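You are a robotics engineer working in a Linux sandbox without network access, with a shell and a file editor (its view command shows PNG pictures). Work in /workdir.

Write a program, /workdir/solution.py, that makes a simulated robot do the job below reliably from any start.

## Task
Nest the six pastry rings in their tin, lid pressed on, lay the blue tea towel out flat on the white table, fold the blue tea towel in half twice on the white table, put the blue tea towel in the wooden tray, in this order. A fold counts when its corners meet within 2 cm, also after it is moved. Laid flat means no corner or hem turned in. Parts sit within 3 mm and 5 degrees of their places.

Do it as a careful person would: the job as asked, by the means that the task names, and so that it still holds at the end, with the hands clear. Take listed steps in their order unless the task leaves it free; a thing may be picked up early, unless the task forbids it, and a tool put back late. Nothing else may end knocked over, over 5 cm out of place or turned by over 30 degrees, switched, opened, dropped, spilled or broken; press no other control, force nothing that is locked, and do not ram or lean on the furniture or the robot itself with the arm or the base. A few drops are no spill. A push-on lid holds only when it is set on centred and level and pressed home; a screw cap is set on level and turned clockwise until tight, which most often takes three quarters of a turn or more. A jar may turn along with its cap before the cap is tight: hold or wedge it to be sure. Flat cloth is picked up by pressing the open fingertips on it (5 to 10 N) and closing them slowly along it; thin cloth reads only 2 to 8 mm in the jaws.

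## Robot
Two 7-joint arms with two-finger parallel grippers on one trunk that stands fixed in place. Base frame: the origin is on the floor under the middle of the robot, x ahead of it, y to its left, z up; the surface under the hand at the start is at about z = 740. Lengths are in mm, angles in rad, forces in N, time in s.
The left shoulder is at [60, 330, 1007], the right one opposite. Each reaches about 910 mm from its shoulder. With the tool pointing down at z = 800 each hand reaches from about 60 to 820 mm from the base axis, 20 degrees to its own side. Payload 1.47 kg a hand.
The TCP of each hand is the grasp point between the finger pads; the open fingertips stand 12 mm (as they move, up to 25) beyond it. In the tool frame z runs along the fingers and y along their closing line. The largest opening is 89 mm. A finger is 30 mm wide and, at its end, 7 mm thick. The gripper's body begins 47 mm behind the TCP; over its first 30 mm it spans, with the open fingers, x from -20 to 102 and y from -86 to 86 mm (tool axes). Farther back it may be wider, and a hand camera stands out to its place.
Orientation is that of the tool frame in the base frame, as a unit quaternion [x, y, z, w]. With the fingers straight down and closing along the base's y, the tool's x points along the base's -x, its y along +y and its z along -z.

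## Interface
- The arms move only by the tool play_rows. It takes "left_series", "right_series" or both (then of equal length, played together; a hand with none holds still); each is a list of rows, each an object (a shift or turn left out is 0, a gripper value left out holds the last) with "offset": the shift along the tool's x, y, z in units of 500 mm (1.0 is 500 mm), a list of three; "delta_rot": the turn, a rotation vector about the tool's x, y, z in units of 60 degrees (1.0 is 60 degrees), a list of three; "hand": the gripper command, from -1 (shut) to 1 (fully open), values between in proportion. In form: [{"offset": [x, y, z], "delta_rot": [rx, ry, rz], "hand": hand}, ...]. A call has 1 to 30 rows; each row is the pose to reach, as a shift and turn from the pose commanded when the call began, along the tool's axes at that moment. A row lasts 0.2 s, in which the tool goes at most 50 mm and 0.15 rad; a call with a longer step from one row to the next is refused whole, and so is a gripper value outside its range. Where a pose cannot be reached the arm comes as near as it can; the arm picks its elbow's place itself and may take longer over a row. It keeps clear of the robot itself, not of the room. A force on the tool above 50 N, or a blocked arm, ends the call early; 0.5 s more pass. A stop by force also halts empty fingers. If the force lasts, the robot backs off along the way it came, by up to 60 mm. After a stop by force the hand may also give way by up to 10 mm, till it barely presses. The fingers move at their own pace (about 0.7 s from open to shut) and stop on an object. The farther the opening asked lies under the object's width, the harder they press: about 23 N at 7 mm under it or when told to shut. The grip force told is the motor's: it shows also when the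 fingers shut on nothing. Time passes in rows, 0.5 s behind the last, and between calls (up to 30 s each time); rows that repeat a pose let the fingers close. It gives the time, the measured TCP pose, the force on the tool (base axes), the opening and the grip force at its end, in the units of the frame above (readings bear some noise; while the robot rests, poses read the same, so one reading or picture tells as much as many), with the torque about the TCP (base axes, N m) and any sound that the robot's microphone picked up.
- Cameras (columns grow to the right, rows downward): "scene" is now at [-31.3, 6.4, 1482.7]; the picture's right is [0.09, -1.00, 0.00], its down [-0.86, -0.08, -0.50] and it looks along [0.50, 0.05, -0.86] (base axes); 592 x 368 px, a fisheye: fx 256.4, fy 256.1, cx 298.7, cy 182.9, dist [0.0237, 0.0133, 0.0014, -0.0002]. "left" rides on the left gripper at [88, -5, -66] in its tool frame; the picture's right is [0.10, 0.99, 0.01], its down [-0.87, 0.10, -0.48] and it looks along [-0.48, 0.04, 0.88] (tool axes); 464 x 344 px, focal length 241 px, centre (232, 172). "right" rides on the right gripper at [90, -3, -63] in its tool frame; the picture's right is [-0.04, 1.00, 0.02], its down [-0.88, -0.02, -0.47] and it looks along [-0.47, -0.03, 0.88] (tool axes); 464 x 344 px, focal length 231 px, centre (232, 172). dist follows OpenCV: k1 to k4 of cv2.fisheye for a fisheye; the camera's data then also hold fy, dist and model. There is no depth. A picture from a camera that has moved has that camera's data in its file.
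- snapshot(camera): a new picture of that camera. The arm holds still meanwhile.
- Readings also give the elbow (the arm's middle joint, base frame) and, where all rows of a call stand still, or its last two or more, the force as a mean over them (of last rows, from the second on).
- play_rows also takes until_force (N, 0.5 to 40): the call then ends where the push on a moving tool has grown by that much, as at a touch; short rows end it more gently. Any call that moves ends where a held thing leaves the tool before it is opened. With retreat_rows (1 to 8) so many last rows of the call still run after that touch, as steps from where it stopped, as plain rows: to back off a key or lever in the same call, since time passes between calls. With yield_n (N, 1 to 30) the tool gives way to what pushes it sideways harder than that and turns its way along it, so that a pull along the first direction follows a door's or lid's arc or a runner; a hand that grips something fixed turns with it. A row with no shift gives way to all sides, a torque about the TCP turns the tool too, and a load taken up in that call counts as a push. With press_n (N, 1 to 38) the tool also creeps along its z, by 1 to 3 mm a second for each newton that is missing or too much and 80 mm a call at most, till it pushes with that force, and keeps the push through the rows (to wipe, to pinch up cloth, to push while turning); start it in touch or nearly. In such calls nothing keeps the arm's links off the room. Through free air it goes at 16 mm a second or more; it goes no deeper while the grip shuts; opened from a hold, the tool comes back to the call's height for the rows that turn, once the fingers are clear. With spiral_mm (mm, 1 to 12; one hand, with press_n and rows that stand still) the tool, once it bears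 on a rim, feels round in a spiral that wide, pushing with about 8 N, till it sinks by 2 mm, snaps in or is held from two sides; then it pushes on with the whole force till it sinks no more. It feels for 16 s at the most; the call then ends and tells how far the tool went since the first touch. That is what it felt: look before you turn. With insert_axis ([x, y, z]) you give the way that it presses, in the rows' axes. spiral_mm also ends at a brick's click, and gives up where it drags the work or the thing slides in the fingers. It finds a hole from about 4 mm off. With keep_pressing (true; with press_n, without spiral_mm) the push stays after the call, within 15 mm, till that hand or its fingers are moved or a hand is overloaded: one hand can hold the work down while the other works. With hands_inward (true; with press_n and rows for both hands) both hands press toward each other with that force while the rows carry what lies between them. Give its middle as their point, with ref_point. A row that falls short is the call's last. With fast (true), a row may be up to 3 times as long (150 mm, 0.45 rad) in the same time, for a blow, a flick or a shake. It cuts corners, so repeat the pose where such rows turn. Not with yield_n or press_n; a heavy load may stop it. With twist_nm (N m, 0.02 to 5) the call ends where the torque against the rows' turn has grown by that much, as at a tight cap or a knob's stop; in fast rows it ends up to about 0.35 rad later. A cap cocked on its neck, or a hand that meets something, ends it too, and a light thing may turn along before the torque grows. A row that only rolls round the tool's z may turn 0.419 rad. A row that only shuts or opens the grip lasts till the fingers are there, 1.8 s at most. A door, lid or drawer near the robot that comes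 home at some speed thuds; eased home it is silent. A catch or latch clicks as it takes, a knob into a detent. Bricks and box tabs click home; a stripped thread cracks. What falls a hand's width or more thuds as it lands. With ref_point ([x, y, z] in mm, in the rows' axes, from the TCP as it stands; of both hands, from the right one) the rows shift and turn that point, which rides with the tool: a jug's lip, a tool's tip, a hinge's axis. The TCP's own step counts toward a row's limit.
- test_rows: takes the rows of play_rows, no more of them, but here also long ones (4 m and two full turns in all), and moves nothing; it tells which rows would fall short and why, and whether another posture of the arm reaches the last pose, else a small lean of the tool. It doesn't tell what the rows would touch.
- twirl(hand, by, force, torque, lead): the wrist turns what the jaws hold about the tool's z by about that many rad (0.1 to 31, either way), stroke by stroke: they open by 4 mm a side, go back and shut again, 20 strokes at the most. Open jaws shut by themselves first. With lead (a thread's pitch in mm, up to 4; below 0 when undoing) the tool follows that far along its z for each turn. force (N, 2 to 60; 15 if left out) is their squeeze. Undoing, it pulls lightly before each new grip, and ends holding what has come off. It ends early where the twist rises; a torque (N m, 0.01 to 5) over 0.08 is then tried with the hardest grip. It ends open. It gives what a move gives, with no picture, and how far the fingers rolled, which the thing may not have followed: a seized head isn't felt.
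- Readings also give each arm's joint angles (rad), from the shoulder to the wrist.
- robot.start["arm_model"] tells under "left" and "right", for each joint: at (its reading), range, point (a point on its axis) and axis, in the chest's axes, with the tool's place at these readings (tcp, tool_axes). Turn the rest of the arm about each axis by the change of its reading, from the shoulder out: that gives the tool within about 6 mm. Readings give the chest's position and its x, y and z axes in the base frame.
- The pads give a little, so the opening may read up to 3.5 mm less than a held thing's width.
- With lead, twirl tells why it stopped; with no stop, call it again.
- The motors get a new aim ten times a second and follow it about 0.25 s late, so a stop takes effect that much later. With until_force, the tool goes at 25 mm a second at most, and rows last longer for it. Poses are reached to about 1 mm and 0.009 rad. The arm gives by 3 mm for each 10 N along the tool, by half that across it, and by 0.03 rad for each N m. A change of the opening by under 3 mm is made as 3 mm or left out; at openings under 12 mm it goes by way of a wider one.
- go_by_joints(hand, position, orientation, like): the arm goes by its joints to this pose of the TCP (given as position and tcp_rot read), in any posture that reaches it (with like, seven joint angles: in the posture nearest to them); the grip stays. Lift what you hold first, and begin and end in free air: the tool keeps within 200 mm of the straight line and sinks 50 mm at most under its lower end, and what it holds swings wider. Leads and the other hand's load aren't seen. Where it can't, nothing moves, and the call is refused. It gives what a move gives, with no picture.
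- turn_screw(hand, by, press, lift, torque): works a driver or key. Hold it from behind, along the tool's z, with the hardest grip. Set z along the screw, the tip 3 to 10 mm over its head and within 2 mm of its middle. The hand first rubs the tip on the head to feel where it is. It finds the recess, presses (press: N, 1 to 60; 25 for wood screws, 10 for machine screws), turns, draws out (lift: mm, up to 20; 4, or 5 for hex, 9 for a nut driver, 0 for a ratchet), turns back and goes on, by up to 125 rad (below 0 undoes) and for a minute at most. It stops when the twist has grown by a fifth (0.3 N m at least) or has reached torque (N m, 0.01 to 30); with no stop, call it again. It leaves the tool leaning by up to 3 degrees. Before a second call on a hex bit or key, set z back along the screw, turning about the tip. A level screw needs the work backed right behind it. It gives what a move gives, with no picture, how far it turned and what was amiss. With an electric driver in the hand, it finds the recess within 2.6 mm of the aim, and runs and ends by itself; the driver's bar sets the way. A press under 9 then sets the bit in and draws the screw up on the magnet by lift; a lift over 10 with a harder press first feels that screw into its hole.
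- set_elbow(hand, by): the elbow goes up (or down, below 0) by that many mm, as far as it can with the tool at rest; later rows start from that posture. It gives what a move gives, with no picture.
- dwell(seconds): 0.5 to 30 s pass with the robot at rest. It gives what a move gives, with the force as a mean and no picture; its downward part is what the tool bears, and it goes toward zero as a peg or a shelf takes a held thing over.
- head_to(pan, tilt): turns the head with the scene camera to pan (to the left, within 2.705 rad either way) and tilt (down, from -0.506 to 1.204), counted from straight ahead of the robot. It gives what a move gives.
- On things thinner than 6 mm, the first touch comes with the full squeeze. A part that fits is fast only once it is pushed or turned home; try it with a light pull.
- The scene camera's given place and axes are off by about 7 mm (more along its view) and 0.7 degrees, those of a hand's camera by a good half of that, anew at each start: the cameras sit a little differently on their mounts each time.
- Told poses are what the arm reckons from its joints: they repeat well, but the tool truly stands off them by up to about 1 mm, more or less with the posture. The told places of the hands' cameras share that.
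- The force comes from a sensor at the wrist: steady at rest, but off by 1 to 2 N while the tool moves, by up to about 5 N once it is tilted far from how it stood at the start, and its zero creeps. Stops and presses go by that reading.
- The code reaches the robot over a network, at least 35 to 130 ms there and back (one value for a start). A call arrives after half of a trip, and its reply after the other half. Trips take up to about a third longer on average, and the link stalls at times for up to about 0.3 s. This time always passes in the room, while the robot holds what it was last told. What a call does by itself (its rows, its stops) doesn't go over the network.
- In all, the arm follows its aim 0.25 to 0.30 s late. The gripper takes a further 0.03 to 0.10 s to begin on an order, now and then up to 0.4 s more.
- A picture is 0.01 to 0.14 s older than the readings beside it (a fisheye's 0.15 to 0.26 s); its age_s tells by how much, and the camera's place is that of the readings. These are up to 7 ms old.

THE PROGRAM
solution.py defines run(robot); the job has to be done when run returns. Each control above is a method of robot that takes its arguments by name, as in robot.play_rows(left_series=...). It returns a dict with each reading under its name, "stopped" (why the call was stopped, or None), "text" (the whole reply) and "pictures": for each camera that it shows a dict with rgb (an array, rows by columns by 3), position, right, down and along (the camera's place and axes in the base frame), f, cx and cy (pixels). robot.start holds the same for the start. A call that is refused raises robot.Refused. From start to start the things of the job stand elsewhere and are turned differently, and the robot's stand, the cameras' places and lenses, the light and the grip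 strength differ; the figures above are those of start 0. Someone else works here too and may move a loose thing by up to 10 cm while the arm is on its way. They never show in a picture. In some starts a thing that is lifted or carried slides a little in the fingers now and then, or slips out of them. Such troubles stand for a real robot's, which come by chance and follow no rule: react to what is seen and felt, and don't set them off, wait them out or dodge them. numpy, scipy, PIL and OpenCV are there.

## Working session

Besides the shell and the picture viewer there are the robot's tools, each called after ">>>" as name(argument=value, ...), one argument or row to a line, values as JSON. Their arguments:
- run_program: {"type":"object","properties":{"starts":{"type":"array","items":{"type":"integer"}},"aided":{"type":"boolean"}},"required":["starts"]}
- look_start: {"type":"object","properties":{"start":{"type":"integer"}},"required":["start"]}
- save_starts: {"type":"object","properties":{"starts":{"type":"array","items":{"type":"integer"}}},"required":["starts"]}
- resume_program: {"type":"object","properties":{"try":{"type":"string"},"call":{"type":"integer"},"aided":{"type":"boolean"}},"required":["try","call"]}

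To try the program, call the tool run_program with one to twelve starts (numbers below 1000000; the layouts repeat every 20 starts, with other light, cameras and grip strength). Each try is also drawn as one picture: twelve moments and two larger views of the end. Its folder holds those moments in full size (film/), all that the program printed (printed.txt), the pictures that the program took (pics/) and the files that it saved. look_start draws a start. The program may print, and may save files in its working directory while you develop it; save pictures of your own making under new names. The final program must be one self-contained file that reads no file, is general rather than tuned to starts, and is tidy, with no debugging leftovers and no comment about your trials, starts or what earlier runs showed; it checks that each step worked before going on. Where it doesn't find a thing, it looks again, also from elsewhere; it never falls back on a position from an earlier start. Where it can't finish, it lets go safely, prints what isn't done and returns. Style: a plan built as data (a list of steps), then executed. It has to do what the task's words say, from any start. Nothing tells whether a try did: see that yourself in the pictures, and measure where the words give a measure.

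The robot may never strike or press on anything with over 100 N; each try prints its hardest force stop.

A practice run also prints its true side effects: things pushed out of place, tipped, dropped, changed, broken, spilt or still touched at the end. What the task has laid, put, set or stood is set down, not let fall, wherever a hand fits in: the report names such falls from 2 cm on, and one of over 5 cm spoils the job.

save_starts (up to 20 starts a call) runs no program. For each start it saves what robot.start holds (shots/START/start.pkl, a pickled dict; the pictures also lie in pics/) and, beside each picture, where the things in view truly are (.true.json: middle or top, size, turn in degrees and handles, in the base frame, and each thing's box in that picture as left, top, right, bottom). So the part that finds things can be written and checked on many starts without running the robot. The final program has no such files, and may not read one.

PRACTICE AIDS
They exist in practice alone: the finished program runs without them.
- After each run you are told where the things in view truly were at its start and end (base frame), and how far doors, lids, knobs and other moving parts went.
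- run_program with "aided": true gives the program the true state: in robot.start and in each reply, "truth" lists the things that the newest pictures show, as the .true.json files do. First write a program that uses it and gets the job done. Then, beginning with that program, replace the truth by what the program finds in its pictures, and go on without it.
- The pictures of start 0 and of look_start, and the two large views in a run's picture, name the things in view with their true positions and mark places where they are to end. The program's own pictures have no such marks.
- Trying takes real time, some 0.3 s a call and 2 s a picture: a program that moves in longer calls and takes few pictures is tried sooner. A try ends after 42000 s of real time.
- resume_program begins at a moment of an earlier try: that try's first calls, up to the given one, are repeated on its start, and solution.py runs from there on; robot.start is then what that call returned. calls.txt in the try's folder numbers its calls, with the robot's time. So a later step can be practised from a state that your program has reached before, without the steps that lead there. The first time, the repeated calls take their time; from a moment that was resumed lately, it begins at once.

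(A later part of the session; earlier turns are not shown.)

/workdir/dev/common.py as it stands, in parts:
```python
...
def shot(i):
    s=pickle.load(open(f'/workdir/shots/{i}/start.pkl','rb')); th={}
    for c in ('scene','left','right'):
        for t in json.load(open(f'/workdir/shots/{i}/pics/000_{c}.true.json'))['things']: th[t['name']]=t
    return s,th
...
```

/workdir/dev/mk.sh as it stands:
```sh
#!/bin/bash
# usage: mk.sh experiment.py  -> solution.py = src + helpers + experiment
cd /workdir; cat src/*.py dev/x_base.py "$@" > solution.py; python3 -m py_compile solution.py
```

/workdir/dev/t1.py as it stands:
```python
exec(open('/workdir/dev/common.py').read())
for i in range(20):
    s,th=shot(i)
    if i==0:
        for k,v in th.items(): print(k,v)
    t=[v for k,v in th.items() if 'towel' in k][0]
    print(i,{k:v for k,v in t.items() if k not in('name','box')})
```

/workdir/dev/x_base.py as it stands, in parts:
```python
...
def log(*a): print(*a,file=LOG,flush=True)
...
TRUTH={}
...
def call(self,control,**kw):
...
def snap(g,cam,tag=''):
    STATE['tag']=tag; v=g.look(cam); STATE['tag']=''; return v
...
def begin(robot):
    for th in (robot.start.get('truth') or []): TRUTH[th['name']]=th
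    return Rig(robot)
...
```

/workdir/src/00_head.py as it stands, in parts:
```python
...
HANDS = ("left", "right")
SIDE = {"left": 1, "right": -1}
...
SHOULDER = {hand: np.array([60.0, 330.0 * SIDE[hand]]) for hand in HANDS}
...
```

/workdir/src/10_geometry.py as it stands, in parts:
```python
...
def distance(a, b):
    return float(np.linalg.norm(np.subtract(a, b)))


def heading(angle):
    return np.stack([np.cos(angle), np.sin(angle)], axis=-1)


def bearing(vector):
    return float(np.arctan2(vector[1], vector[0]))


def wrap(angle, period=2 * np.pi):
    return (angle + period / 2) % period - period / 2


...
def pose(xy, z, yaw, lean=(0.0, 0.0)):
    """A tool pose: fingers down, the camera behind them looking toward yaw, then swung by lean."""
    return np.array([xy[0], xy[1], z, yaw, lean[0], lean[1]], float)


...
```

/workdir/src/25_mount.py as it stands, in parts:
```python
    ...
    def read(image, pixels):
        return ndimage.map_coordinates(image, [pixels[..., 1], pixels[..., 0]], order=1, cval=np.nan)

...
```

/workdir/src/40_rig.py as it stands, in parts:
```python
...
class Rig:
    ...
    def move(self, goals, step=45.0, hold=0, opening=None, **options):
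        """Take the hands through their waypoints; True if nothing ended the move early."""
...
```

View /workdir/view/a.png

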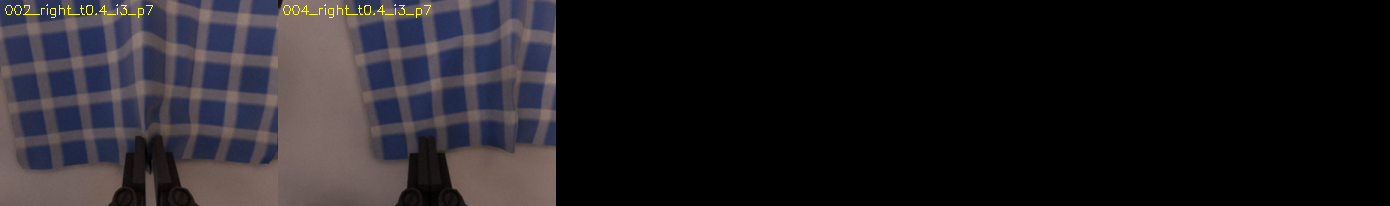

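```bash
cd /workdir && cat dev/x1.py | cut -c1-260; for s in 0 11 17; do echo == $s; ls runs/003_start$s | head -8 | tr '\n' ' '; grep -v "^  " runs/003_start$s/log.txt | cut -c1-210 | head -40; done
```

```text
def pinch(g,h,xy,yaw,Z,w=40,lean=(0,0),press=7):
    g.go(h,pose(xy,Z+130,yaw,lean),opening=w)
    g.go(h,pose(xy,Z+45,yaw,lean),step=20)
    g.go(h,pose(xy,Z+10,yaw,lean),step=5,until_force=5)
    g.move({h:g.aim[h]},hold=9,opening=np.r_[np.linspace(w,0,8),0,0],press_n=press)
    log('pinched',g.opening(h),g.position(h)[2]-Z)
def run(robot):
    g=begin(robot)
    g.call('head_to',pan=0.0,tilt=0.8)
    g.move({'left':pose((330,330),1050,0.5),'right':pose((330,-400),1050,-0.5)})
    snap(g,'scene'); Z=TRUTH['white table']['top'][2]
    c=TRUTH['largest pastry ring']['centre'][:2]
    g.go('right',pose(c,Z+100,-0.5),opening=80); g.go('right',pose(c,Z+30,-0.5),step=20); g.grip(['right'],50)
    t=TRUTH['wooden tray']['centre']
    g.go('right',pose(c,Z+100,-0.5),pose((400,-430),Z+100,-0.5),pose((400,-430),Z+32,-0.5)); g.grip(['right'],80); g.shift(['right'],z=200)
    c=towel('start')
    g.go('left',pose(c[0,:2]-[100,50],Z+220,0.0),hold=1); snap(g,'left','heap')
    g.go('left',pose(c[0,:2]-[30,0],Z+130,0.0,(0.3,-0.1)),hold=1); snap(g,'left','corner')
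    m=np.array(TRUTH['blue tea towel']['centre'][:2])
    lean=0.3*unit(c[0,:2]-SHOULDER['left'])
    pinch(g,'left',c[0,:2]+15*unit(m-c[0,:2])-lean*24,0.8,Z,lean=lean); snap(g,'left','pinched')
    g.shift(['left'],z=100); snap(g,'left','lifted'); towel('lift')
    g.go('left',pose((560,150),Z+150,0.8)); snap(g,'scene'); c=towel('moved')
    g.go('right',pose(c[2,:2]-[0,0],Z+200,-0.5),hold=1); snap(g,'right','corner')
    m=np.array(TRUTH['blue tea towel']['centre'][:2])
    pinch(g,'right',c[2,:2]+15*unit(m-c[2,:2]),-0.5,Z); snap(g,'right','pinched')
    g.shift(['right'],z=100); snap(g,'right','lifted'); towel('lift')
    g.move({'left':pose((520,150),Z+380,0.0),'right':pose((520,-200),Z+380,0.0)},hold=2); snap(g,'scene','diag'); towel('diag')
    for k in range(9):
        g.move({'left':shifted(g.aim['left'],(0,12)),'right':shifted(g.aim['right'],(0,-12))},hold=2,step=6); towel('stretch')
        if abs(g.force('left')[1]-g.force('right')[1])>7: break
    snap(g,'scene','taut')
== 0
calls.txt film film.png pics printed.txt snap_001_left_survey.pkl snap_002_right_survey.pkl snap_003_left_survey.pkl == 11
calls.txt film film.png pics printed.txt snap_001_left_survey.pkl snap_002_right_survey.pkl snap_003_left_survey.pkl == 17
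calls.txt film film.png pics printed.txt snap_001_left_survey.pkl snap_002_right_survey.pkl snap_003_left_survey.pkl grep: runs/003_start0/log.txt: No such file or directory
grep: runs/003_start11/log.txt: No such file or directory
grep: runs/003_start17/log.txt: No such file or directory
```

```bash
cd /workdir && sed -n '/^def run/,$p' dev/t1.py | cut -c1-220 | head -60; grep -c . runs/003_start11/printed.txt; grep -h "^[A-Za-z]" runs/003_start11/printed.txt | cut -c1-200 | head -30
```

```text
204
play 6 {} t=4.3 real 2.1 None [('left', [480.5, 109.6, 1000.3], [480.0, 110.0, 1000.0], [0.1, 0.1, 0.4], 88.9), ('right', [479.2, -330.4, 999.1], [480.0, -330.0, 1000.0], [0.5, -0.3, -0.5], 88.9)] []
play 5 {} t=6.2 real 1.8 None [('left', [329.4, 110.5, 999.5], [330.0, 110.0, 1000.0], [-0.1, 0.4, -0.2], 88.9), ('right', [330.4, -329.8, 1000.8], [330.0, -330.0, 1000.0], [1.1, -0.3, -0.7], 88.9)] [
play 6 {} t=8.2 real 1.3 None [('left', [329.2, 329.8, 1001.0], [330.0, 330.0, 1000.0], [0.0, -0.2, 0.1], 88.9), ('right', [328.6, -109.7, 999.1], [330.0, -110.0, 1000.0], [0.7, -0.3, -0.5], 88.9)] []
play 5 {} t=10.3 real 1.2 None [('left', [481.1, 330.1, 1000.0], [480.0, 330.0, 1000.0], [0.2, -0.3, 0.3], 88.9), ('right', [480.4, -110.4, 999.3], [480.0, -110.0, 1000.0], [0.5, -0.2, -0.4], 88.9)] [
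play 9 {} t=13.0 real 1.6 None [('left', [329.9, 329.5, 999.0], [330.0, 330.0, 1000.0], [0.1, 0.0, 0.1], 88.9), ('right', [300.4, -400.6, 1049.0], [300.0, -400.0, 1050.0], [0.3, 0.5, 0.0], 88.9)] []
play 9 {} t=15.5 real 1.6 None [('left', [537.6, 174.0, 851.1], [538.0, 174.0, 851.0], [0.2, -0.1, 0.2], 88.9)] []
play 14 {} t=18.9 real 2.2 None [('left', [512.5, 199.2, 901.4], [513.0, 199.0, 901.0], [0.0, 0.0, 0.3], 88.9)] []
play 14 {} t=22.4 real 2.1 None [('left', [488.3, 174.0, 850.9], [488.0, 174.0, 851.0], [0.0, -0.3, 0.5], 88.9)] []
play 14 {} t=26.0 real 2.1 None [('left', [513.4, 198.6, 830.8], [513.0, 199.0, 831.0], [0.0, -0.3, 0.2], 88.9)] []
play 11 {} t=28.8 real 1.8 None [('left', [370.4, -169.7, 849.1], [370.4, -169.3, 851.0], [0.1, 0.2, -0.1], 74.9)] []
play 2 {} t=30.0 real 0.7 None [('left', [367.5, -188.4, 811.0], [367.0, -189.0, 811.0], [0.4, -0.1, 0.1], 74.9)] []
play 4 {} t=31.5 real 1.0 None [('left', [367.0, -189.3, 785.2], [367.0, -189.0, 785.0], [0.0, 0.3, 0.1], 74.9)] []
play 1 {} t=33.2 real 2.0 None [('left', [366.9, -189.2, 785.1], [367.0, -189.3, 785.2], [-0.2, 0.6, 0.2], 58.8)] []
play 2 {} t=34.3 real 1.1 None [('left', [367.2, -188.5, 832.4], [367.0, -189.0, 833.0], [-0.1, 0.3, -0.2], 58.8)] []
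play 16 {} t=38.1 real 3.9 None [('left', [521.7, 212.6, 831.7], [519.8, 213.4, 833.0], [0.2, 0.0, -0.2], 58.8)] []
play 4 {} t=39.6 real 1.3 None [('left', [512.2, 173.4, 826.5], [513.0, 174.0, 827.0], [-0.2, 0.3, -0.2], 58.8)] []
play 2 {} t=40.6 real 0.9 None [('left', [513.3, 174.7, 827.5], [513.0, 174.0, 827.0], [-0.2, 0.0, 0.1], 58.8)] []
play 7 {'until_force': 4} t=42.6 real 2.0 None [('left', [513.7, 173.7, 800.7], [513.0, 174.0, 801.5], [0.3, 0.4, -0.2], 58.8)] []
play 1 {} t=44.0 real 0.9 None [('left', [513.8, 173.8, 800.8], [513.7, 173.7, 800.7], [-0.1, 0.2, 0.0], 64.0)] []
play 1 {} t=44.8 real 0.8 None [('left', [511.9, 173.6, 821.3], [513.0, 174.0, 821.0], [-0.1, -0.2, 0.3], 64.0)] []
play 3 {} t=46.0 real 0.7 None [('left', [519.3, 208.9, 851.0], [518.9, 208.5, 851.0], [-0.1, -0.1, 0.0], 80.1)] []
play 10 {} t=48.6 real 1.7 None [('left', [347.3, -88.8, 849.8], [348.4, -88.0, 851.0], [0.1, 0.0, 0.5], 67.1)] []
play 2 {} t=49.7 real 0.7 None [('left', [349.6, -107.2, 810.5], [349.0, -108.0, 811.0], [0.3, 0.2, 0.3], 67.1)] []
play 4 {} t=51.2 real 0.9 None [('left', [349.3, -108.0, 786.9], [349.0, -108.0, 786.4], [0.1, 0.3, 0.3], 67.1)] []
play 1 {} t=52.2 real 0.9 None [('left', [349.1, -107.9, 786.8], [349.3, -108.0, 786.9], [0.3, 0.3, 0.3], 51.2)] []
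play 2 {} t=53.4 real 1.2 stopped in row 2 (left hand): the held thing left the tool; the commanded pose is now the measured one [('left', [349.1, -108.7, 834.5], [349.0, -108.0, 834.4], [0.0, 0.1, 0.
play 14 {} t=57.1 real 2.4 None [('left', [512.0, 213.8, 834.6], [511.8, 214.0, 834.4], [0.2, 0.1, 0.2], 43.2)] []
play 4 {} t=58.5 real 0.9 None [('left', [513.3, 174.5, 827.9], [513.0, 174.0, 828.4], [-0.2, -0.1, 0.4], 43.2)] []
play 2 {} t=59.5 real 0.6 None [('left', [512.1, 173.6, 827.8], [513.0, 174.0, 828.4], [-0.2, 0.2, 0.5], 43.2)] []
play 7 {'until_force': 4} t=61.6 real 1.2 None [('left', [513.3, 174.4, 803.1], [513.0, 174.0, 802.9], [0.0, 0.2, 0.6], 43.2)] []
```

```bash
cd /workdir && for r in 003_start0 003_start11 003_start17 004_start8 004_start13; do echo == $r; cat runs/$r/printed.txt runs/$r/log.txt 2>/dev/null | grep -v "^play\|^  \|^snap\|^head" | cut -c1-190 | head -14; done; grep -l "inside\|until_force" dev/*.py; grep -h "held thing" runs/00[34]*/printed.txt | cut -c1-100
```

```text
== 003_start0
{'name': 'largest pastry ring', 'centre': [502.0, -196.0, 755.0], 'size': [59.0, 59.0, 30.0], 'yaw': -89.0, 'tilt': 0, 'foot_top_z': [740.0, 770.0]}
{'name': 'largest pastry ring', 'centre': [502.0, -196.0, 755.0], 'size': [59.0, 59.0, 30.0], 'yaw': -89.0, 'tilt': 0, 'foot_top_z': [740.0, 770.0]} {'name': 'ring tin', 'centre': [581.0, 25
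{'name': 'large pastry ring', 'centre': [580.0, 254.0, 797.0], 'size': [51.0, 51.0, 30.0], 'yaw': 10.0, 'tilt': 0, 'foot_top_z': [782.0, 813.0]}
{'name': 'large pastry ring', 'centre': [580.0, 252.0, 759.0], 'size': [51.0, 51.0, 30.0], 'yaw': 9.0, 'tilt': 0, 'foot_top_z': [744.0, 774.0]} {'name': 'ring tin', 'centre': [581.0, 253.0, 
{'name': 'medium pastry ring', 'centre': [581.0, 252.0, 798.0], 'size': [44.0, 44.0, 30.0], 'yaw': 118.0, 'tilt': 0, 'foot_top_z': [783.0, 813.0]}
{'name': 'medium pastry ring', 'centre': [581.0, 253.0, 759.0], 'size': [44.0, 44.0, 30.0], 'yaw': 119.0, 'tilt': 0, 'foot_top_z': [744.0, 774.0]} {'name': 'ring tin', 'centre': [581.0, 253.
{'name': 'small pastry ring', 'centre': [581.0, 254.0, 797.0], 'size': [36.0, 36.0, 30.0], 'yaw': -3.0, 'tilt': 0, 'foot_top_z': [782.0, 812.0]}
{'name': 'small pastry ring', 'centre': [582.0, 252.0, 759.0], 'size': [36.0, 36.0, 30.0], 'yaw': -4.0, 'tilt': 0, 'foot_top_z': [744.0, 774.0]} {'name': 'ring tin', 'centre': [581.0, 252.0,
{'name': 'very small pastry ring', 'centre': [582.0, 252.0, 797.0], 'size': [29.0, 29.0, 30.0], 'yaw': -127.0, 'tilt': 0, 'foot_top_z': [782.0, 813.0]}
{'name': 'very small pastry ring', 'centre': [581.0, 252.0, 759.0], 'size': [29.0, 29.0, 30.0], 'yaw': -127.0, 'tilt': 0, 'foot_top_z': [744.0, 774.0]} {'name': 'ring tin', 'centre': [581.0,
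{'name': 'smallest pastry ring', 'centre': [581.0, 252.0, 797.0], 'size': [21.0, 21.0, 30.0], 'yaw': -138.0, 'tilt': 0, 'foot_top_z': [782.0, 812.0]}
{'name': 'smallest pastry ring', 'centre': [581.0, 252.0, 759.0], 'size': [21.0, 21.0, 30.0], 'yaw': -141.0, 'tilt': 0, 'foot_top_z': [744.0, 774.0]} {'name': 'ring tin', 'centre': [581.0, 2
time: 163.0
left_position: [581.0, 251.6, 812.6]
== 003_start11
{'name': 'largest pastry ring', 'centre': [513.0, 174.0, 798.0], 'size': [59.0, 59.0, 30.0], 'yaw': -27.0, 'tilt': 0, 'foot_top_z': [783.0, 813.0]}
{'name': 'largest pastry ring', 'centre': [514.0, 172.0, 760.0], 'size': [59.0, 59.0, 30.0], 'yaw': -27.0, 'tilt': 0, 'foot_top_z': [745.0, 775.0]} {'name': 'ring tin', 'centre': [513.0, 174
{'name': 'large pastry ring', 'centre': [316.0, -165.0, 756.0], 'size': [51.0, 51.0, 30.0], 'yaw': -100.0, 'tilt': 180, 'foot_top_z': [741.0, 771.0]}
{'name': 'large pastry ring', 'centre': [316.0, -165.0, 756.0], 'size': [51.0, 51.0, 30.0], 'yaw': -100.0, 'tilt': 180, 'foot_top_z': [741.0, 771.0]} {'name': 'ring tin', 'centre': [513.0, 1
{'name': 'medium pastry ring', 'centre': [514.0, 174.0, 798.0], 'size': [44.0, 44.0, 30.0], 'yaw': 27.0, 'tilt': 1, 'foot_top_z': [783.0, 814.0]}
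{'name': 'medium pastry ring', 'centre': [514.0, 174.0, 760.0], 'size': [44.0, 44.0, 30.0], 'yaw': 27.0, 'tilt': 0, 'foot_top_z': [745.0, 775.0]} {'name': 'ring tin', 'centre': [513.0, 174.0
{'name': 'small pastry ring', 'centre': [513.0, 175.0, 798.0], 'size': [36.0, 36.0, 30.0], 'yaw': -157.0, 'tilt': 0, 'foot_top_z': [783.0, 813.0]}
{'name': 'small pastry ring', 'centre': [514.0, 173.0, 760.0], 'size': [36.0, 36.0, 30.0], 'yaw': -156.0, 'tilt': 0, 'foot_top_z': [745.0, 775.0]} {'name': 'ring tin', 'centre': [513.0, 174.
{'name': 'very small pastry ring', 'centre': [426.0, 198.0, 756.0], 'size': [29.0, 29.0, 30.0], 'yaw': -83.0, 'tilt': 0, 'foot_top_z': [741.0, 771.0]}
{'name': 'very small pastry ring', 'centre': [426.0, 198.0, 756.0], 'size': [29.0, 29.0, 30.0], 'yaw': -83.0, 'tilt': 0, 'foot_top_z': [741.0, 771.0]} {'name': 'ring tin', 'centre': [513.0, 
{'name': 'smallest pastry ring', 'centre': [512.0, 174.0, 799.0], 'size': [21.0, 21.0, 30.0], 'yaw': -40.0, 'tilt': 1, 'foot_top_z': [783.0, 814.0]}
{'name': 'smallest pastry ring', 'centre': [512.0, 174.0, 760.0], 'size': [21.0, 21.0, 30.0], 'yaw': -39.0, 'tilt': 0, 'foot_top_z': [745.0, 775.0]} {'name': 'ring tin', 'centre': [513.0, 17
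time: 149.7
left_position: [513.1, 174.3, 815.4]
== 003_start17
{'name': 'largest pastry ring', 'centre': [327.0, -192.0, 748.0], 'size': [59.0, 59.0, 30.0], 'yaw': -86.0, 'tilt': 0, 'foot_top_z': [733.0, 763.0]}
{'name': 'largest pastry ring', 'centre': [327.0, -192.0, 748.0], 'size': [59.0, 59.0, 30.0], 'yaw': -86.0, 'tilt': 0, 'foot_top_z': [733.0, 763.0]} {'name': 'ring tin', 'centre': [511.0, 25
{'name': 'large pastry ring', 'centre': [511.0, 253.0, 791.0], 'size': [51.0, 51.0, 30.0], 'yaw': -107.0, 'tilt': 0, 'foot_top_z': [776.0, 806.0]}
{'name': 'large pastry ring', 'centre': [516.0, 253.0, 752.0], 'size': [51.0, 51.0, 30.0], 'yaw': -107.0, 'tilt': 0, 'foot_top_z': [737.0, 767.0]} {'name': 'ring tin', 'centre': [511.0, 253.
{'name': 'medium pastry ring', 'centre': [512.0, 253.0, 791.0], 'size': [44.0, 44.0, 30.0], 'yaw': -15.0, 'tilt': 0, 'foot_top_z': [775.0, 806.0]}
{'name': 'medium pastry ring', 'centre': [516.0, 253.0, 752.0], 'size': [44.0, 44.0, 30.0], 'yaw': -16.0, 'tilt': 0, 'foot_top_z': [737.0, 767.0]} {'name': 'ring tin', 'centre': [511.0, 253.
{'name': 'small pastry ring', 'centre': [512.0, 253.0, 792.0], 'size': [36.0, 36.0, 30.0], 'yaw': -60.0, 'tilt': 0, 'foot_top_z': [777.0, 807.0]}
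{'name': 'small pastry ring', 'centre': [512.0, 255.0, 752.0], 'size': [36.0, 36.0, 30.0], 'yaw': -63.0, 'tilt': 0, 'foot_top_z': [737.0, 767.0]} {'name': 'ring tin', 'centre': [511.0, 253.0
{'name': 'very small pastry ring', 'centre': [511.0, 253.0, 790.0], 'size': [29.0, 29.0, 30.0], 'yaw': 104.0, 'tilt': 0, 'foot_top_z': [774.0, 805.0]}
{'name': 'very small pastry ring', 'centre': [512.0, 252.0, 752.0], 'size': [29.0, 29.0, 30.0], 'yaw': 103.0, 'tilt': 0, 'foot_top_z': [737.0, 767.0]} {'name': 'ring tin', 'centre': [511.0, 
{'name': 'smallest pastry ring', 'centre': [511.0, 253.0, 791.0], 'size': [21.0, 21.0, 30.0], 'yaw': -85.0, 'tilt': 0, 'foot_top_z': [776.0, 806.0]}
{'name': 'smallest pastry ring', 'centre': [512.0, 253.0, 752.0], 'size': [21.0, 21.0, 30.0], 'yaw': -86.0, 'tilt': 0, 'foot_top_z': [737.0, 767.0]} {'name': 'ring tin', 'centre': [511.0, 25
time: 150.6
left_position: [510.7, 253.2, 808.3]
== 004_start8
expect 33.04933580827682
expect 13.356169322476411
expect -0.2522729151324796
== 004_start13
expect 33.04933580827682
expect 23.72585320440082
expect 13.356169322476411
dev/x1.py
dev/x12.py
dev/x2.py
dev/x3.py
dev/x7.py
play 2 {} t=53.4 real 1.2 stopped in row 2 (left hand): the held thing left the tool; the commanded 
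play 10 {} t=109.9 real 1.6 stopped in row 7 (left hand): the held thing left the tool; the commande
```

```bash
cd /workdir && cat > dev/lay.py <<'EOF'
exec(open('/workdir/dev/common.py').read())
for i in range(20):
    s,t=shot(i); T=t['white table']; a=np.radians(T['yaw']+90); n=heading(a); l=heading(a+np.pi/2); f=np.array(T['top'][:2])@n-337.5
    R=[np.array(t[k]['centre'][:2]) for k in t if 'pastry' in k or 'lid' in k]; r=[t[k]['size'][0]/2 for k in t if 'pastry' in k or 'lid' in k]
    R2=R+[np.array(t['ring tin']['centre'][:2])]; r2=r+[35]
    gap=min(distance(R2[p],R2[q])-r2[p]-r2[q] for p in range(len(R2)) for q in range(p))
    tr=t.get('wooden tray'); 
    print(i,len(R),'front %.0f yaw %.0f depth %.0f..%.0f y %.0f..%.0f gap %.0f farL %.0f tin d%.0f y%.0f'%(f,np.degrees(a),min(p@n-f for p in R),max(p@n-f for p in R),min(p[1] for p in R),max(p[1] for p in R),gap,max(distance(p,SHOULDER['left']) for p in R),R2[-1]@n-f,R2[-1]@l), 'tray d%.0f y%.0f yaw%.0f R%.0f'%(np.array(tr['centre'][:2])@n-f,np.array(tr['centre'][:2])@l,wrap(tr['yaw']-T['yaw'],180),distance(tr['centre'][:2],SHOULDER['right'])) if tr else '', [k for k in t if not any(w in k for w in('ring','lid','towel','table','tray','shirt'))])
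EOF
python3 dev/lay.py
cat > dev/x19.py <<'EOF'
def run(robot):
    g=begin(robot)
    g.call('head_to',pan=0.0,tilt=0.9)
    log(g.aim,[g.now[h+'_joint angles'] for h in HANDS])
    g.move({h:pose((250,480*SIDE[h]),1080,0.9*SIDE[h]+bearing((190,150*SIDE[h]))) for h in HANDS})
    log([g.now[h+'_joint angles'] for h in HANDS])
    snap(g,'scene','park'); T=TRUTH['white table']; Z=T['top'][2]; a=np.radians(T['yaw']+90); n=heading(a); l=heading(a+np.pi/2); f=np.array(T['top'][:2])@n-337.5
    for d,ys in((90,(330,180,30)),(240,(30,180,330))):
        for y in ys:
            g.move({h:pose((f+d-np.tan(a)*yy,yy),Z+200,1.57*SIDE[h]) for h,yy in(('left',y),('right',y-350))},hold=1)
            for h in HANDS: snap(g,h,'survey')
EOF
dev/mk.sh dev/x19.py
```

```text
0 7 front 358 yaw 6 depth 26..281 y -196..328 gap 26 farL 687 tin d246 y191 tray d259 y-417 yaw9 R598 []
1 7 front 219 yaw -4 depth 4..256 y -202..297 gap 32 farL 596 tin d251 y251 tray d231 y-344 yaw-2 R368 []
2 7 front 310 yaw -4 depth 34..127 y -224..302 gap 24 farL 655 tin d245 y242 tray d190 y-366 yaw5 R419 []
3 7 front 304 yaw 5 depth 47..341 y -274..234 gap 23 farL 720 tin d235 y119 tray d229 y-506 yaw-1 R531 []Traceback (most recent call last):
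  File "/workdir/dev/lay.py", line 3, in <module>
    s,t=shot(i); T=t['white table']; a=np.radians(T['yaw']+90); n=heading(a); l=heading(a+np.pi/2); f=np.array(T['top'][:2])@n-337.5
                   ~^^^^^^^^^^^^^^^
KeyError: 'white table'
```

>>> run_program(
  starts=[20,21,22,23,24,25,26,27,28,29],
  aided=true,
)

```text
start 20: the program ran to its end; ended at 22 s after 22 calls; force stops 0; side effects: none; picture: runs/027_start20/film.png
truly, at the start (base frame, mm): smallest pastry ring middle [458.0, 148.0, 756.0], turned -138.0 degrees; very small pastry ring middle [397.0, -103.0, 756.0], turned -126.0 degrees; small pastry ring middle [386.0, 46.0, 756.0], turned -3.0 degrees; medium pastry ring middle [412.0, 328.0, 756.0], turned 118.0 degrees; large pastry ring middle [631.0, 111.0, 756.0], turned 9.0 degrees; largest pastry ring middle [502.0, -196.0, 756.0], turned -89.0 degrees; tin lid middle [428.0, 243.0, 755.0], turned -159.0 degrees; blue tea towel middle [645.0, -49.0, 765.0], its own corners [[736.0, 48.0, 742.0], [753.0, -44.0, 742.0], [528.0, -127.0, 742.0], [679.0, -43.0, 781.0]], 19% lying open; white table top [662.0, 359.0, 741.0], turned -84.0 degrees; linen tray top [658.0, -350.0, 747.0], turned -75.0 degrees; green t-shirt middle [535.0, 528.0, 769.0], its own corners (two of the hem, then the upper outer ends) [[592.0, 475.0, 743.0], [501.0, 503.0, 742.0], [592.0, 593.0, 742.0], [580.0, 549.0, 778.0]], the middle of its top edge [569.0, 556.0, 770.0], 22% lying open; ring tin middle [581.0, 253.0, 760.0], turned -68.0 degrees
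truly, at the end (base frame, mm): smallest pastry ring middle [458.0, 148.0, 756.0], turned -138.0 degrees; very small pastry ring middle [397.0, -103.0, 756.0], turned -126.0 degrees; small pastry ring middle [386.0, 46.0, 756.0], turned -3.0 degrees; medium pastry ring middle [412.0, 328.0, 756.0], turned 118.0 degrees; large pastry ring middle [631.0, 111.0, 756.0], turned 9.0 degrees; largest pastry ring middle [502.0, -196.0, 756.0], turned -89.0 degrees; tin lid middle [428.0, 243.0, 755.0], turned -159.0 degrees; blue tea towel middle [645.0, -49.0, 765.0], its own corners [[736.0, 48.0, 742.0], [753.0, -44.0, 742.0], [528.0, -127.0, 742.0], [679.0, -43.0, 781.0]], 19% lying open; white table top [662.0, 359.0, 741.0], turned -84.0 degrees; linen tray top [658.0, -350.0, 747.0], turned -75.0 degrees; ring tin middle [581.0, 253.0, 760.0], turned -68.0 degrees; green t-shirt middle [535.0, 528.0, 769.0], its own corners (two of the hem, then the upper outer ends) [[592.0, 475.0, 743.0], [501.0, 503.0, 742.0], [592.0, 593.0, 742.0], [580.0, 549.0, 778.0]], the middle of its top edge [569.0, 556.0, 770.0], 22% lying open; wooden tray middle [658.0, -350.0, 756.0], turned -75.0 degrees

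start 21: the program ran to its end; ended at 18 s after 21 calls; force stops 0; side effects: none; picture: runs/027_start21/film.png
truly, at the start (base frame, mm): smallest pastry ring middle [216.0, -105.0, 764.0], turned 157.0 degrees; very small pastry ring middle [342.0, 108.0, 764.0], turned 133.0 degrees; small pastry ring middle [484.0, 111.0, 764.0], turned -119.0 degrees; medium pastry ring middle [306.0, -34.0, 764.0], turned 166.0 degrees; large pastry ring middle [354.0, 206.0, 764.0], turned -99.0 degrees; largest pastry ring middle [328.0, -202.0, 764.0], turned -94.0 degrees; tin lid middle [383.0, 297.0, 763.0], turned -33.0 degrees; blue tea towel middle [469.0, -25.0, 774.0], its own corners [[562.0, 70.0, 751.0], [576.0, -19.0, 750.0], [366.0, -115.0, 750.0], [527.0, 20.0, 792.0]], 18% lying open; white table top [580.0, 320.0, 749.0], turned -94.0 degrees; linen tray top [425.0, -375.0, 755.0], turned -96.0 degrees; ring tin middle [486.0, 218.0, 768.0], turned -150.0 degrees; wooden tray middle [425.0, -375.0, 764.0], turned -96.0 degrees; green t-shirt middle [484.0, 508.0, 777.0], its own corners (two of the hem, then the upper outer ends) [[531.0, 447.0, 751.0], [446.0, 490.0, 750.0], [551.0, 562.0, 750.0], [532.0, 521.0, 786.0]], the middle of its top edge [522.0, 530.0, 778.0], 22% lying open
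truly, at the end (base frame, mm): smallest pastry ring middle [216.0, -105.0, 764.0], turned 157.0 degrees; very small pastry ring middle [342.0, 108.0, 764.0], turned 133.0 degrees; small pastry ring middle [484.0, 111.0, 764.0], turned -119.0 degrees; medium pastry ring middle [306.0, -34.0, 764.0], turned 166.0 degrees; large pastry ring middle [354.0, 206.0, 764.0], turned -99.0 degrees; largest pastry ring middle [328.0, -202.0, 764.0], turned -94.0 degrees; tin lid middle [383.0, 297.0, 763.0], turned -33.0 degrees; blue tea towel middle [469.0, -25.0, 774.0], its own corners [[562.0, 70.0, 751.0], [576.0, -19.0, 750.0], [366.0, -115.0, 750.0], [527.0, 20.0, 792.0]], 18% lying open; white table top [580.0, 320.0, 749.0], turned -94.0 degrees; linen tray top [425.0, -375.0, 755.0], turned -96.0 degrees; ring tin middle [486.0, 218.0, 768.0], turned -150.0 degrees; green t-shirt middle [484.0, 508.0, 777.0], its own corners (two of the hem, then the upper outer ends) [[531.0, 447.0, 751.0], [446.0, 490.0, 750.0], [551.0, 562.0, 750.0], [532.0, 521.0, 786.0]], the middle of its top edge [522.0, 530.0, 778.0], 22% lying open; wooden tray middle [425.0, -375.0, 764.0], turned -96.0 degrees

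start 22: the program ran to its end; ended at 18 s after 21 calls; force stops 0; side effects: none; picture: runs/027_start22/film.png
truly, at the start (base frame, mm): smallest pastry ring middle [448.0, 145.0, 749.0], turned 32.0 degrees; very small pastry ring middle [362.0, 80.0, 749.0], turned -54.0 degrees; small pastry ring middle [351.0, 17.0, 749.0], turned -42.0 degrees; medium pastry ring middle [334.0, -154.0, 749.0], turned 77.0 degrees; large pastry ring middle [360.0, -87.0, 749.0], turned 108.0 degrees; largest pastry ring middle [408.0, -224.0, 749.0], turned -96.0 degrees; tin lid middle [411.0, 302.0, 748.0], turned 25.0 degrees; blue tea towel middle [603.0, -53.0, 761.0], its own corners [[682.0, 31.0, 739.0], [683.0, -53.0, 748.0], [509.0, -133.0, 735.0], [683.0, -56.0, 747.0]], 16% lying open; white table top [669.0, 292.0, 734.0], turned -94.0 degrees; linen tray top [473.0, -400.0, 740.0], turned -89.0 degrees; ring tin middle [570.0, 202.0, 753.0], turned -154.0 degrees; green t-shirt middle [574.0, 480.0, 762.0], its own corners (two of the hem, then the upper outer ends) [[621.0, 418.0, 736.0], [536.0, 462.0, 735.0], [642.0, 534.0, 735.0], [622.0, 493.0, 771.0]], the middle of its top edge [612.0, 502.0, 763.0], 22% lying open; wooden tray middle [473.0, -400.0, 749.0], turned -89.0 degrees
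truly, at the end (base frame, mm): smallest pastry ring middle [448.0, 145.0, 749.0], turned 32.0 degrees; very small pastry ring middle [362.0, 80.0, 749.0], turned -54.0 degrees; small pastry ring middle [351.0, 17.0, 749.0], turned -42.0 degrees; medium pastry ring middle [334.0, -154.0, 749.0], turned 77.0 degrees; large pastry ring middle [360.0, -87.0, 749.0], turned 108.0 degrees; largest pastry ring middle [408.0, -224.0, 749.0], turned -96.0 degrees; tin lid middle [411.0, 302.0, 748.0], turned 25.0 degrees; blue tea towel middle [603.0, -53.0, 761.0], its own corners [[682.0, 31.0, 739.0], [683.0, -53.0, 748.0], [509.0, -133.0, 735.0], [683.0, -56.0, 747.0]], 16% lying open; white table top [669.0, 292.0, 734.0], turned -94.0 degrees; linen tray top [473.0, -400.0, 740.0], turned -89.0 degrees; green t-shirt middle [574.0, 480.0, 762.0], its own corners (two of the hem, then the upper outer ends) [[621.0, 418.0, 736.0], [536.0, 462.0, 735.0], [642.0, 534.0, 735.0], [622.0, 493.0, 771.0]], the middle of its top edge [612.0, 502.0, 763.0], 22% lying open; ring tin middle [570.0, 202.0, 753.0], turned -154.0 degrees; wooden tray middle [473.0, -400.0, 749.0], turned -89.0 degrees

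start 23: the program ran to its end; ended at 18 s after 21 calls; force stops 0; side effects: none; picture: runs/027_start23/film.png
truly, at the start (base frame, mm): smallest pastry ring middle [644.0, 36.0, 759.0], turned -161.0 degrees; very small pastry ring middle [348.0, 234.0, 759.0], turned -179.0 degrees; small pastry ring middle [403.0, 197.0, 759.0], turned -147.0 degrees; medium pastry ring middle [417.0, -45.0, 759.0], turned 40.0 degrees; large pastry ring middle [375.0, -262.0, 759.0], turned 9.0 degrees; largest pastry ring middle [452.0, -274.0, 759.0], turned -81.0 degrees; tin lid middle [428.0, 104.0, 758.0], turned -98.0 degrees; blue tea towel middle [574.0, -76.0, 766.0], its own corners [[654.0, 28.0, 745.0], [672.0, -65.0, 757.0], [457.0, -170.0, 745.0], [617.0, -34.0, 790.0]], 20% lying open; white table top [621.0, 264.0, 744.0], turned -85.0 degrees; linen tray top [575.0, -458.0, 750.0], turned -86.0 degrees; ring tin middle [527.0, 166.0, 763.0], turned -84.0 degrees; wooden tray middle [575.0, -458.0, 759.0], turned -86.0 degrees
truly, at the end (base frame, mm): smallest pastry ring middle [644.0, 36.0, 759.0], turned -161.0 degrees; very small pastry ring middle [348.0, 234.0, 759.0], turned -179.0 degrees; small pastry ring middle [403.0, 197.0, 759.0], turned -147.0 degrees; medium pastry ring middle [417.0, -45.0, 759.0], turned 40.0 degrees; large pastry ring middle [375.0, -262.0, 759.0], turned 9.0 degrees; largest pastry ring middle [452.0, -274.0, 759.0], turned -81.0 degrees; tin lid middle [428.0, 104.0, 758.0], turned -98.0 degrees; blue tea towel middle [574.0, -76.0, 766.0], its own corners [[654.0, 28.0, 745.0], [672.0, -65.0, 757.0], [457.0, -170.0, 745.0], [617.0, -34.0, 790.0]], 20% lying open; white table top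 [621.0, 264.0, 744.0], turned -85.0 degrees; linen tray top [575.0, -458.0, 750.0], turned -86.0 degrees; green t-shirt middle [497.0, 435.0, 772.0], its own corners (two of the hem, then the upper outer ends) [[553.0, 381.0, 746.0], [462.0, 411.0, 745.0], [555.0, 499.0, 745.0], [542.0, 455.0, 780.0]], the middle of its top edge [531.0, 463.0, 773.0], 22% lying open; ring tin middle [527.0, 166.0, 763.0], turned -84.0 degrees

start 24: the program ran to its end; ended at 18 s after 21 calls; force stops 0; side effects: none; picture: runs/027_start24/film.png
truly, at the start (base frame, mm): smallest pastry ring middle [433.0, 131.0, 761.0], turned 57.0 degrees; very small pastry ring middle [453.0, 230.0, 761.0], turned -110.0 degrees; small pastry ring middle [384.0, -211.0, 761.0], turned -138.0 degrees; medium pastry ring middle [517.0, 229.0, 761.0], turned -77.0 degrees; large pastry ring middle [420.0, 67.0, 761.0], turned 156.0 degrees; largest pastry ring middle [407.0, 329.0, 761.0], turned -69.0 degrees; tin lid middle [409.0, -110.0, 760.0], turned -90.0 degrees; blue tea towel middle [626.0, -14.0, 771.0], its own corners [[722.0, 89.0, 763.0], [734.0, 17.0, 747.0], [530.0, -90.0, 747.0], [664.0, -2.0, 789.0]], 18% lying open; white table top [688.0, 357.0, 746.0], turned -90.0 degrees; linen tray top [621.0, -318.0, 752.0], turned -83.0 degrees; ring tin middle [589.0, 266.0, 765.0], turned -73.0 degrees; green t-shirt middle [579.0, 538.0, 774.0], its own corners (two of the hem, then the upper outer ends) [[631.0, 480.0, 748.0], [543.0, 517.0, 747.0], [643.0, 597.0, 747.0], [626.0, 554.0, 782.0]], the middle of its top edge [616.0, 563.0, 775.0], 22% lying open
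truly, at the end (base frame, mm): smallest pastry ring middle [433.0, 131.0, 761.0], turned 57.0 degrees; very small pastry ring middle [453.0, 230.0, 761.0], turned -110.0 degrees; small pastry ring middle [384.0, -211.0, 761.0], turned -138.0 degrees; medium pastry ring middle [517.0, 229.0, 761.0], turned -77.0 degrees; large pastry ring middle [420.0, 67.0, 761.0], turned 156.0 degrees; largest pastry ring middle [407.0, 329.0, 761.0], turned -69.0 degrees; tin lid middle [409.0, -110.0, 760.0], turned -90.0 degrees; blue tea towel middle [626.0, -14.0, 771.0], its own corners [[722.0, 89.0, 763.0], [734.0, 17.0, 747.0], [530.0, -90.0, 747.0], [664.0, -2.0, 789.0]], 18% lying open; white table top [688.0, 357.0, 746.0], turned -90.0 degrees; linen tray top [621.0, -318.0, 752.0], turned -83.0 degrees; ring tin middle [589.0, 266.0, 765.0], turned -73.0 degrees; green t-shirt middle [579.0, 538.0, 774.0], its own corners (two of the hem, then the upper outer ends) [[631.0, 480.0, 748.0], [543.0, 517.0, 747.0], [643.0, 597.0, 747.0], [626.0, 554.0, 782.0]], the middle of its top edge [616.0, 563.0, 775.0], 22% lying open; wooden tray middle [621.0, -318.0, 761.0], turned -83.0 degrees

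start 25: the program ran to its end; ended at 19 s after 21 calls; force stops 0; side effects: none; picture: runs/027_start25/film.png
truly, at the start (base frame, mm): smallest pastry ring middle [494.0, -46.0, 759.0], turned -124.0 degrees; very small pastry ring middle [404.0, -17.0, 759.0], turned 89.0 degrees; small pastry ring middle [413.0, -287.0, 759.0], turned -68.0 degrees; medium pastry ring middle [441.0, -185.0, 759.0], turned -72.0 degrees; large pastry ring middle [603.0, 31.0, 759.0], turned 87.0 degrees; largest pastry ring middle [478.0, -303.0, 759.0], turned -103.0 degrees; tin lid middle [455.0, 276.0, 758.0], turned -19.0 degrees; blue tea towel middle [604.0, -164.0, 768.0], its own corners [[694.0, -71.0, 744.0], [698.0, -166.0, 745.0], [481.0, -225.0, 744.0], [682.0, -138.0, 777.0]], 18% lying open; white table top [734.0, 210.0, 744.0], turned -94.0 degrees; linen tray top [579.0, -485.0, 750.0], turned -92.0 degrees; wooden tray middle [579.0, -485.0, 759.0], turned -92.0 degrees; ring tin middle [637.0, 119.0, 763.0], turned -105.0 degrees
truly, at the end (base frame, mm): smallest pastry ring middle [494.0, -46.0, 759.0], turned -124.0 degrees; very small pastry ring middle [404.0, -17.0, 759.0], turned 89.0 degrees; small pastry ring middle [413.0, -287.0, 759.0], turned -68.0 degrees; medium pastry ring middle [441.0, -185.0, 759.0], turned -72.0 degrees; large pastry ring middle [603.0, 31.0, 759.0], turned 87.0 degrees; largest pastry ring middle [478.0, -303.0, 759.0], turned -103.0 degrees; tin lid middle [455.0, 276.0, 758.0], turned -19.0 degrees; blue tea towel middle [604.0, -164.0, 768.0], its own corners [[694.0, -71.0, 744.0], [698.0, -166.0, 745.0], [481.0, -225.0, 744.0], [682.0, -138.0, 777.0]], 18% lying open; white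 table top [734.0, 210.0, 744.0], turned -94.0 degrees; linen tray top [579.0, -485.0, 750.0], turned -92.0 degrees; green t-shirt middle [639.0, 398.0, 772.0], its own corners (two of the hem, then the upper outer ends) [[686.0, 336.0, 745.0], [601.0, 380.0, 745.0], [707.0, 452.0, 745.0], [687.0, 411.0, 780.0]], the middle of its top edge [678.0, 420.0, 773.0], 22% lying open; ring tin middle [637.0, 119.0, 763.0], turned -105.0 degrees

start 26: the program ran to its end; ended at 18 s after 21 calls; force stops 0; side effects: none; picture: runs/027_start26/film.png
truly, at the start (base frame, mm): smallest pastry ring middle [514.0, 11.0, 755.0], turned -112.0 degrees; very small pastry ring middle [350.0, -40.0, 755.0], turned 173.0 degrees; small pastry ring middle [498.0, 70.0, 755.0], turned 92.0 degrees; medium pastry ring middle [409.0, -85.0, 755.0], turned -74.0 degrees; large pastry ring middle [422.0, 224.0, 755.0], turned 102.0 degrees; largest pastry ring middle [460.0, -293.0, 755.0], turned -87.0 degrees; tin lid middle [395.0, -221.0, 754.0], turned 124.0 degrees; blue tea towel middle [559.0, -82.0, 758.0], its own corners [[662.0, 38.0, 747.0], [672.0, -48.0, 751.0], [463.0, -189.0, 741.0], [492.0, -92.0, 766.0]], 23% lying open; white table top [652.0, 254.0, 740.0], turned -87.0 degrees; linen tray top [564.0, -463.0, 746.0], turned -83.0 degrees; ring tin middle [575.0, 147.0, 759.0], turned -67.0 degrees; green t-shirt middle [533.0, 428.0, 769.0], its own corners (two of the hem, then the upper outer ends) [[587.0, 373.0, 742.0], [497.0, 405.0, 741.0], [593.0, 491.0, 741.0], [579.0, 447.0, 777.0]], the middle of its top edge [568.0, 455.0, 769.0], 22% lying open; wooden tray middle [564.0, -463.0, 755.0], turned -83.0 degrees
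truly, at the end (base frame, mm): smallest pastry ring middle [514.0, 11.0, 755.0], turned -112.0 degrees; very small pastry ring middle [350.0, -40.0, 755.0], turned 173.0 degrees; small pastry ring middle [498.0, 70.0, 755.0], turned 92.0 degrees; medium pastry ring middle [409.0, -85.0, 755.0], turned -74.0 degrees; large pastry ring middle [422.0, 224.0, 755.0], turned 102.0 degrees; largest pastry ring middle [460.0, -293.0, 755.0], turned -87.0 degrees; tin lid middle [395.0, -221.0, 754.0], turned 124.0 degrees; blue tea towel middle [559.0, -82.0, 758.0], its own corners [[662.0, 38.0, 747.0], [672.0, -48.0, 751.0], [463.0, -189.0, 741.0], [492.0, -92.0, 766.0]], 23% lying open; white table top [652.0, 254.0, 740.0], turned -87.0 degrees; green t-shirt middle [533.0, 428.0, 769.0], its own corners (two of the hem, then the upper outer ends) [[587.0, 373.0, 742.0], [497.0, 405.0, 741.0], [593.0, 491.0, 741.0], [579.0, 447.0, 777.0]], the middle of its top edge [568.0, 455.0, 769.0], 22% lying open; ring tin middle [575.0, 147.0, 759.0], turned -67.0 degrees

start 27: the program ran to its end; ended at 22 s after 21 calls; force stops 0; side effects: none; picture: runs/027_start27/film.png
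truly, at the start (base frame, mm): smallest pastry ring middle [542.0, 335.0, 758.0], turned 7.0 degrees; very small pastry ring middle [401.0, 57.0, 758.0], turned 99.0 degrees; small pastry ring middle [461.0, 86.0, 758.0], turned -35.0 degrees; medium pastry ring middle [510.0, 115.0, 758.0], turned 61.0 degrees; large pastry ring middle [478.0, -6.0, 758.0], turned -131.0 degrees; largest pastry ring middle [453.0, 320.0, 758.0], turned -83.0 degrees; tin lid middle [454.0, -132.0, 757.0], turned 143.0 degrees; blue tea towel middle [638.0, -27.0, 767.0], its own corners [[717.0, 69.0, 744.0], [748.0, -14.0, 749.0], [527.0, -114.0, 744.0], [668.0, 11.0, 786.0]], 19% lying open; white table top [683.0, 363.0, 743.0], turned -86.0 degrees; linen tray top [563.0, -339.0, 749.0], turned -82.0 degrees; wooden tray middle [563.0, -339.0, 758.0], turned -82.0 degrees; ring tin middle [591.0, 266.0, 762.0], turned -54.0 degrees; green t-shirt middle [561.0, 534.0, 771.0], its own corners (two of the hem, then the upper outer ends) [[616.0, 480.0, 744.0], [526.0, 511.0, 744.0], [620.0, 598.0, 744.0], [606.0, 554.0, 779.0]], the middle of its top edge [595.0, 562.0, 772.0], 22% lying open
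truly, at the end (base frame, mm): smallest pastry ring middle [542.0, 335.0, 758.0], turned 7.0 degrees; very small pastry ring middle [401.0, 57.0, 758.0], turned 99.0 degrees; small pastry ring middle [461.0, 86.0, 758.0], turned -35.0 degrees; medium pastry ring middle [510.0, 115.0, 758.0], turned 61.0 degrees; large pastry ring middle [478.0, -6.0, 758.0], turned -131.0 degrees; largest pastry ring middle [453.0, 320.0, 758.0], turned -83.0 degrees; tin lid middle [454.0, -132.0, 757.0], turned 143.0 degrees; blue tea towel middle [638.0, -27.0, 767.0], its own corners [[717.0, 69.0, 744.0], [748.0, -14.0, 749.0], [527.0, -114.0, 744.0], [668.0, 11.0, 786.0]], 19% lying open; white table top [683.0, 363.0, 743.0], turned -86.0 degrees; linen tray top [563.0, -339.0, 749.0], turned -82.0 degrees; ring tin middle [591.0, 266.0, 762.0], turned -54.0 degrees; green t-shirt middle [561.0, 534.0, 771.0], its own corners (two of the hem, then the upper outer ends) [[616.0, 480.0, 744.0], [526.0, 511.0, 744.0], [620.0, 598.0, 744.0], [606.0, 554.0, 779.0]], the middle of its top edge [595.0, 562.0, 772.0], 22% lying open; wooden tray middle [563.0, -339.0, 758.0], turned -82.0 degrees

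start 28: the program ran to its end; ended at 20 s after 21 calls; force stops 0; side effects: none; picture: runs/027_start28/film.png
truly, at the start (base frame, mm): smallest pastry ring middle [474.0, 29.0, 755.0], turned -151.0 degrees; very small pastry ring middle [306.0, 112.0, 755.0], turned 53.0 degrees; small pastry ring middle [300.0, -129.0, 755.0], turned 176.0 degrees; medium pastry ring middle [362.0, 27.0, 755.0], turned 71.0 degrees; large pastry ring middle [490.0, -241.0, 755.0], turned -107.0 degrees; largest pastry ring middle [308.0, -233.0, 755.0], turned 128.0 degrees; tin lid middle [352.0, 178.0, 754.0], turned 179.0 degrees; blue tea towel middle [499.0, -67.0, 765.0], its own corners [[614.0, 8.0, 746.0], [578.0, -75.0, 748.0], [382.0, -146.0, 741.0], [582.0, -14.0, 788.0]], 16% lying open; white table top [566.0, 264.0, 740.0], turned -90.0 degrees; linen tray top [441.0, -435.0, 746.0], turned -87.0 degrees; ring tin middle [479.0, 169.0, 759.0], turned -139.0 degrees; wooden tray middle [441.0, -435.0, 755.0], turned -87.0 degrees; green t-shirt middle [456.0, 444.0, 768.0], its own corners (two of the hem, then the upper outer ends) [[508.0, 386.0, 742.0], [419.0, 423.0, 741.0], [519.0, 503.0, 741.0], [503.0, 461.0, 777.0]], the middle of its top edge [492.0, 469.0, 769.0], 22% lying open
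truly, at the end (base frame, mm): smallest pastry ring middle [474.0, 29.0, 755.0], turned -151.0 degrees; very small pastry ring middle [306.0, 112.0, 755.0], turned 53.0 degrees; small pastry ring middle [300.0, -129.0, 755.0], turned 176.0 degrees; medium pastry ring middle [362.0, 27.0, 755.0], turned 71.0 degrees; large pastry ring middle [490.0, -241.0, 755.0], turned -107.0 degrees; largest pastry ring middle [308.0, -233.0, 755.0], turned 128.0 degrees; tin lid middle [352.0, 178.0, 754.0], turned 179.0 degrees; blue tea towel middle [499.0, -67.0, 765.0], its own corners [[614.0, 8.0, 746.0], [578.0, -75.0, 748.0], [382.0, -146.0, 741.0], [582.0, -14.0, 788.0]], 16% lying open; white table top [566.0, 264.0, 740.0], turned -90.0 degrees; linen tray top [441.0, -435.0, 746.0], turned -87.0 degrees; green t-shirt middle [456.0, 444.0, 768.0], its own corners (two of the hem, then the upper outer ends) [[508.0, 386.0, 742.0], [419.0, 423.0, 741.0], [519.0, 503.0, 741.0], [503.0, 461.0, 777.0]], the middle of its top edge [492.0, 469.0, 769.0], 22% lying open; ring tin middle [479.0, 169.0, 759.0], turned -139.0 degrees

start 29: the program ran to its end; ended at 18 s after 21 calls; force stops 0; side effects: none; picture: runs/027_start29/film.png
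truly, at the start (base frame, mm): smallest pastry ring middle [337.0, 9.0, 748.0], turned -108.0 degrees; very small pastry ring middle [308.0, -231.0, 748.0], turned -6.0 degrees; small pastry ring middle [524.0, 19.0, 748.0], turned -84.0 degrees; medium pastry ring middle [271.0, -142.0, 748.0], turned -9.0 degrees; large pastry ring middle [277.0, -283.0, 748.0], turned -93.0 degrees; largest pastry ring middle [338.0, 66.0, 748.0], turned -173.0 degrees; tin lid middle [361.0, 195.0, 747.0], turned 58.0 degrees; blue tea towel middle [527.0, -137.0, 760.0], its own corners [[640.0, -86.0, 735.0], [617.0, -177.0, 734.0], [383.0, -193.0, 734.0], [574.0, -164.0, 748.0]], 16% lying open; white table top [617.0, 237.0, 733.0], turned -95.0 degrees; linen tray top [482.0, -432.0, 739.0], turned -97.0 degrees; ring tin middle [498.0, 151.0, 752.0], turned -58.0 degrees; wooden tray middle [482.0, -432.0, 748.0], turned -97.0 degrees
truly, at the end (base frame, mm): smallest pastry ring middle [337.0, 9.0, 748.0], turned -108.0 degrees; very small pastry ring middle [308.0, -231.0, 748.0], turned -6.0 degrees; small pastry ring middle [524.0, 19.0, 748.0], turned -84.0 degrees; medium pastry ring middle [271.0, -142.0, 748.0], turned -9.0 degrees; large pastry ring middle [277.0, -283.0, 748.0], turned -93.0 degrees; largest pastry ring middle [338.0, 66.0, 748.0], turned -173.0 degrees; tin lid middle [361.0, 195.0, 747.0], turned 58.0 degrees; blue tea towel middle [527.0, -137.0, 760.0], its own corners [[640.0, -86.0, 735.0], [617.0, -177.0, 734.0], [383.0, -193.0, 734.0], [574.0, -164.0, 748.0]], 16% lying open; white table top [617.0, 237.0, 733.0], turned -95.0 degrees; linen tray top [482.0, -432.0, 739.0], turned -97.0 degrees; green t-shirt middle [523.0, 426.0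, 761.0], its own corners (two of the hem, then the upper outer ends) [[570.0, 364.0, 734.0], [485.0, 408.0, 734.0], [591.0, 480.0, 734.0], [571.0, 439.0, 769.0]], the middle of its top edge [562.0, 448.0, 762.0], 22% lying open; ring tin middle [498.0, 151.0, 752.0], turned -58.0 degrees
```

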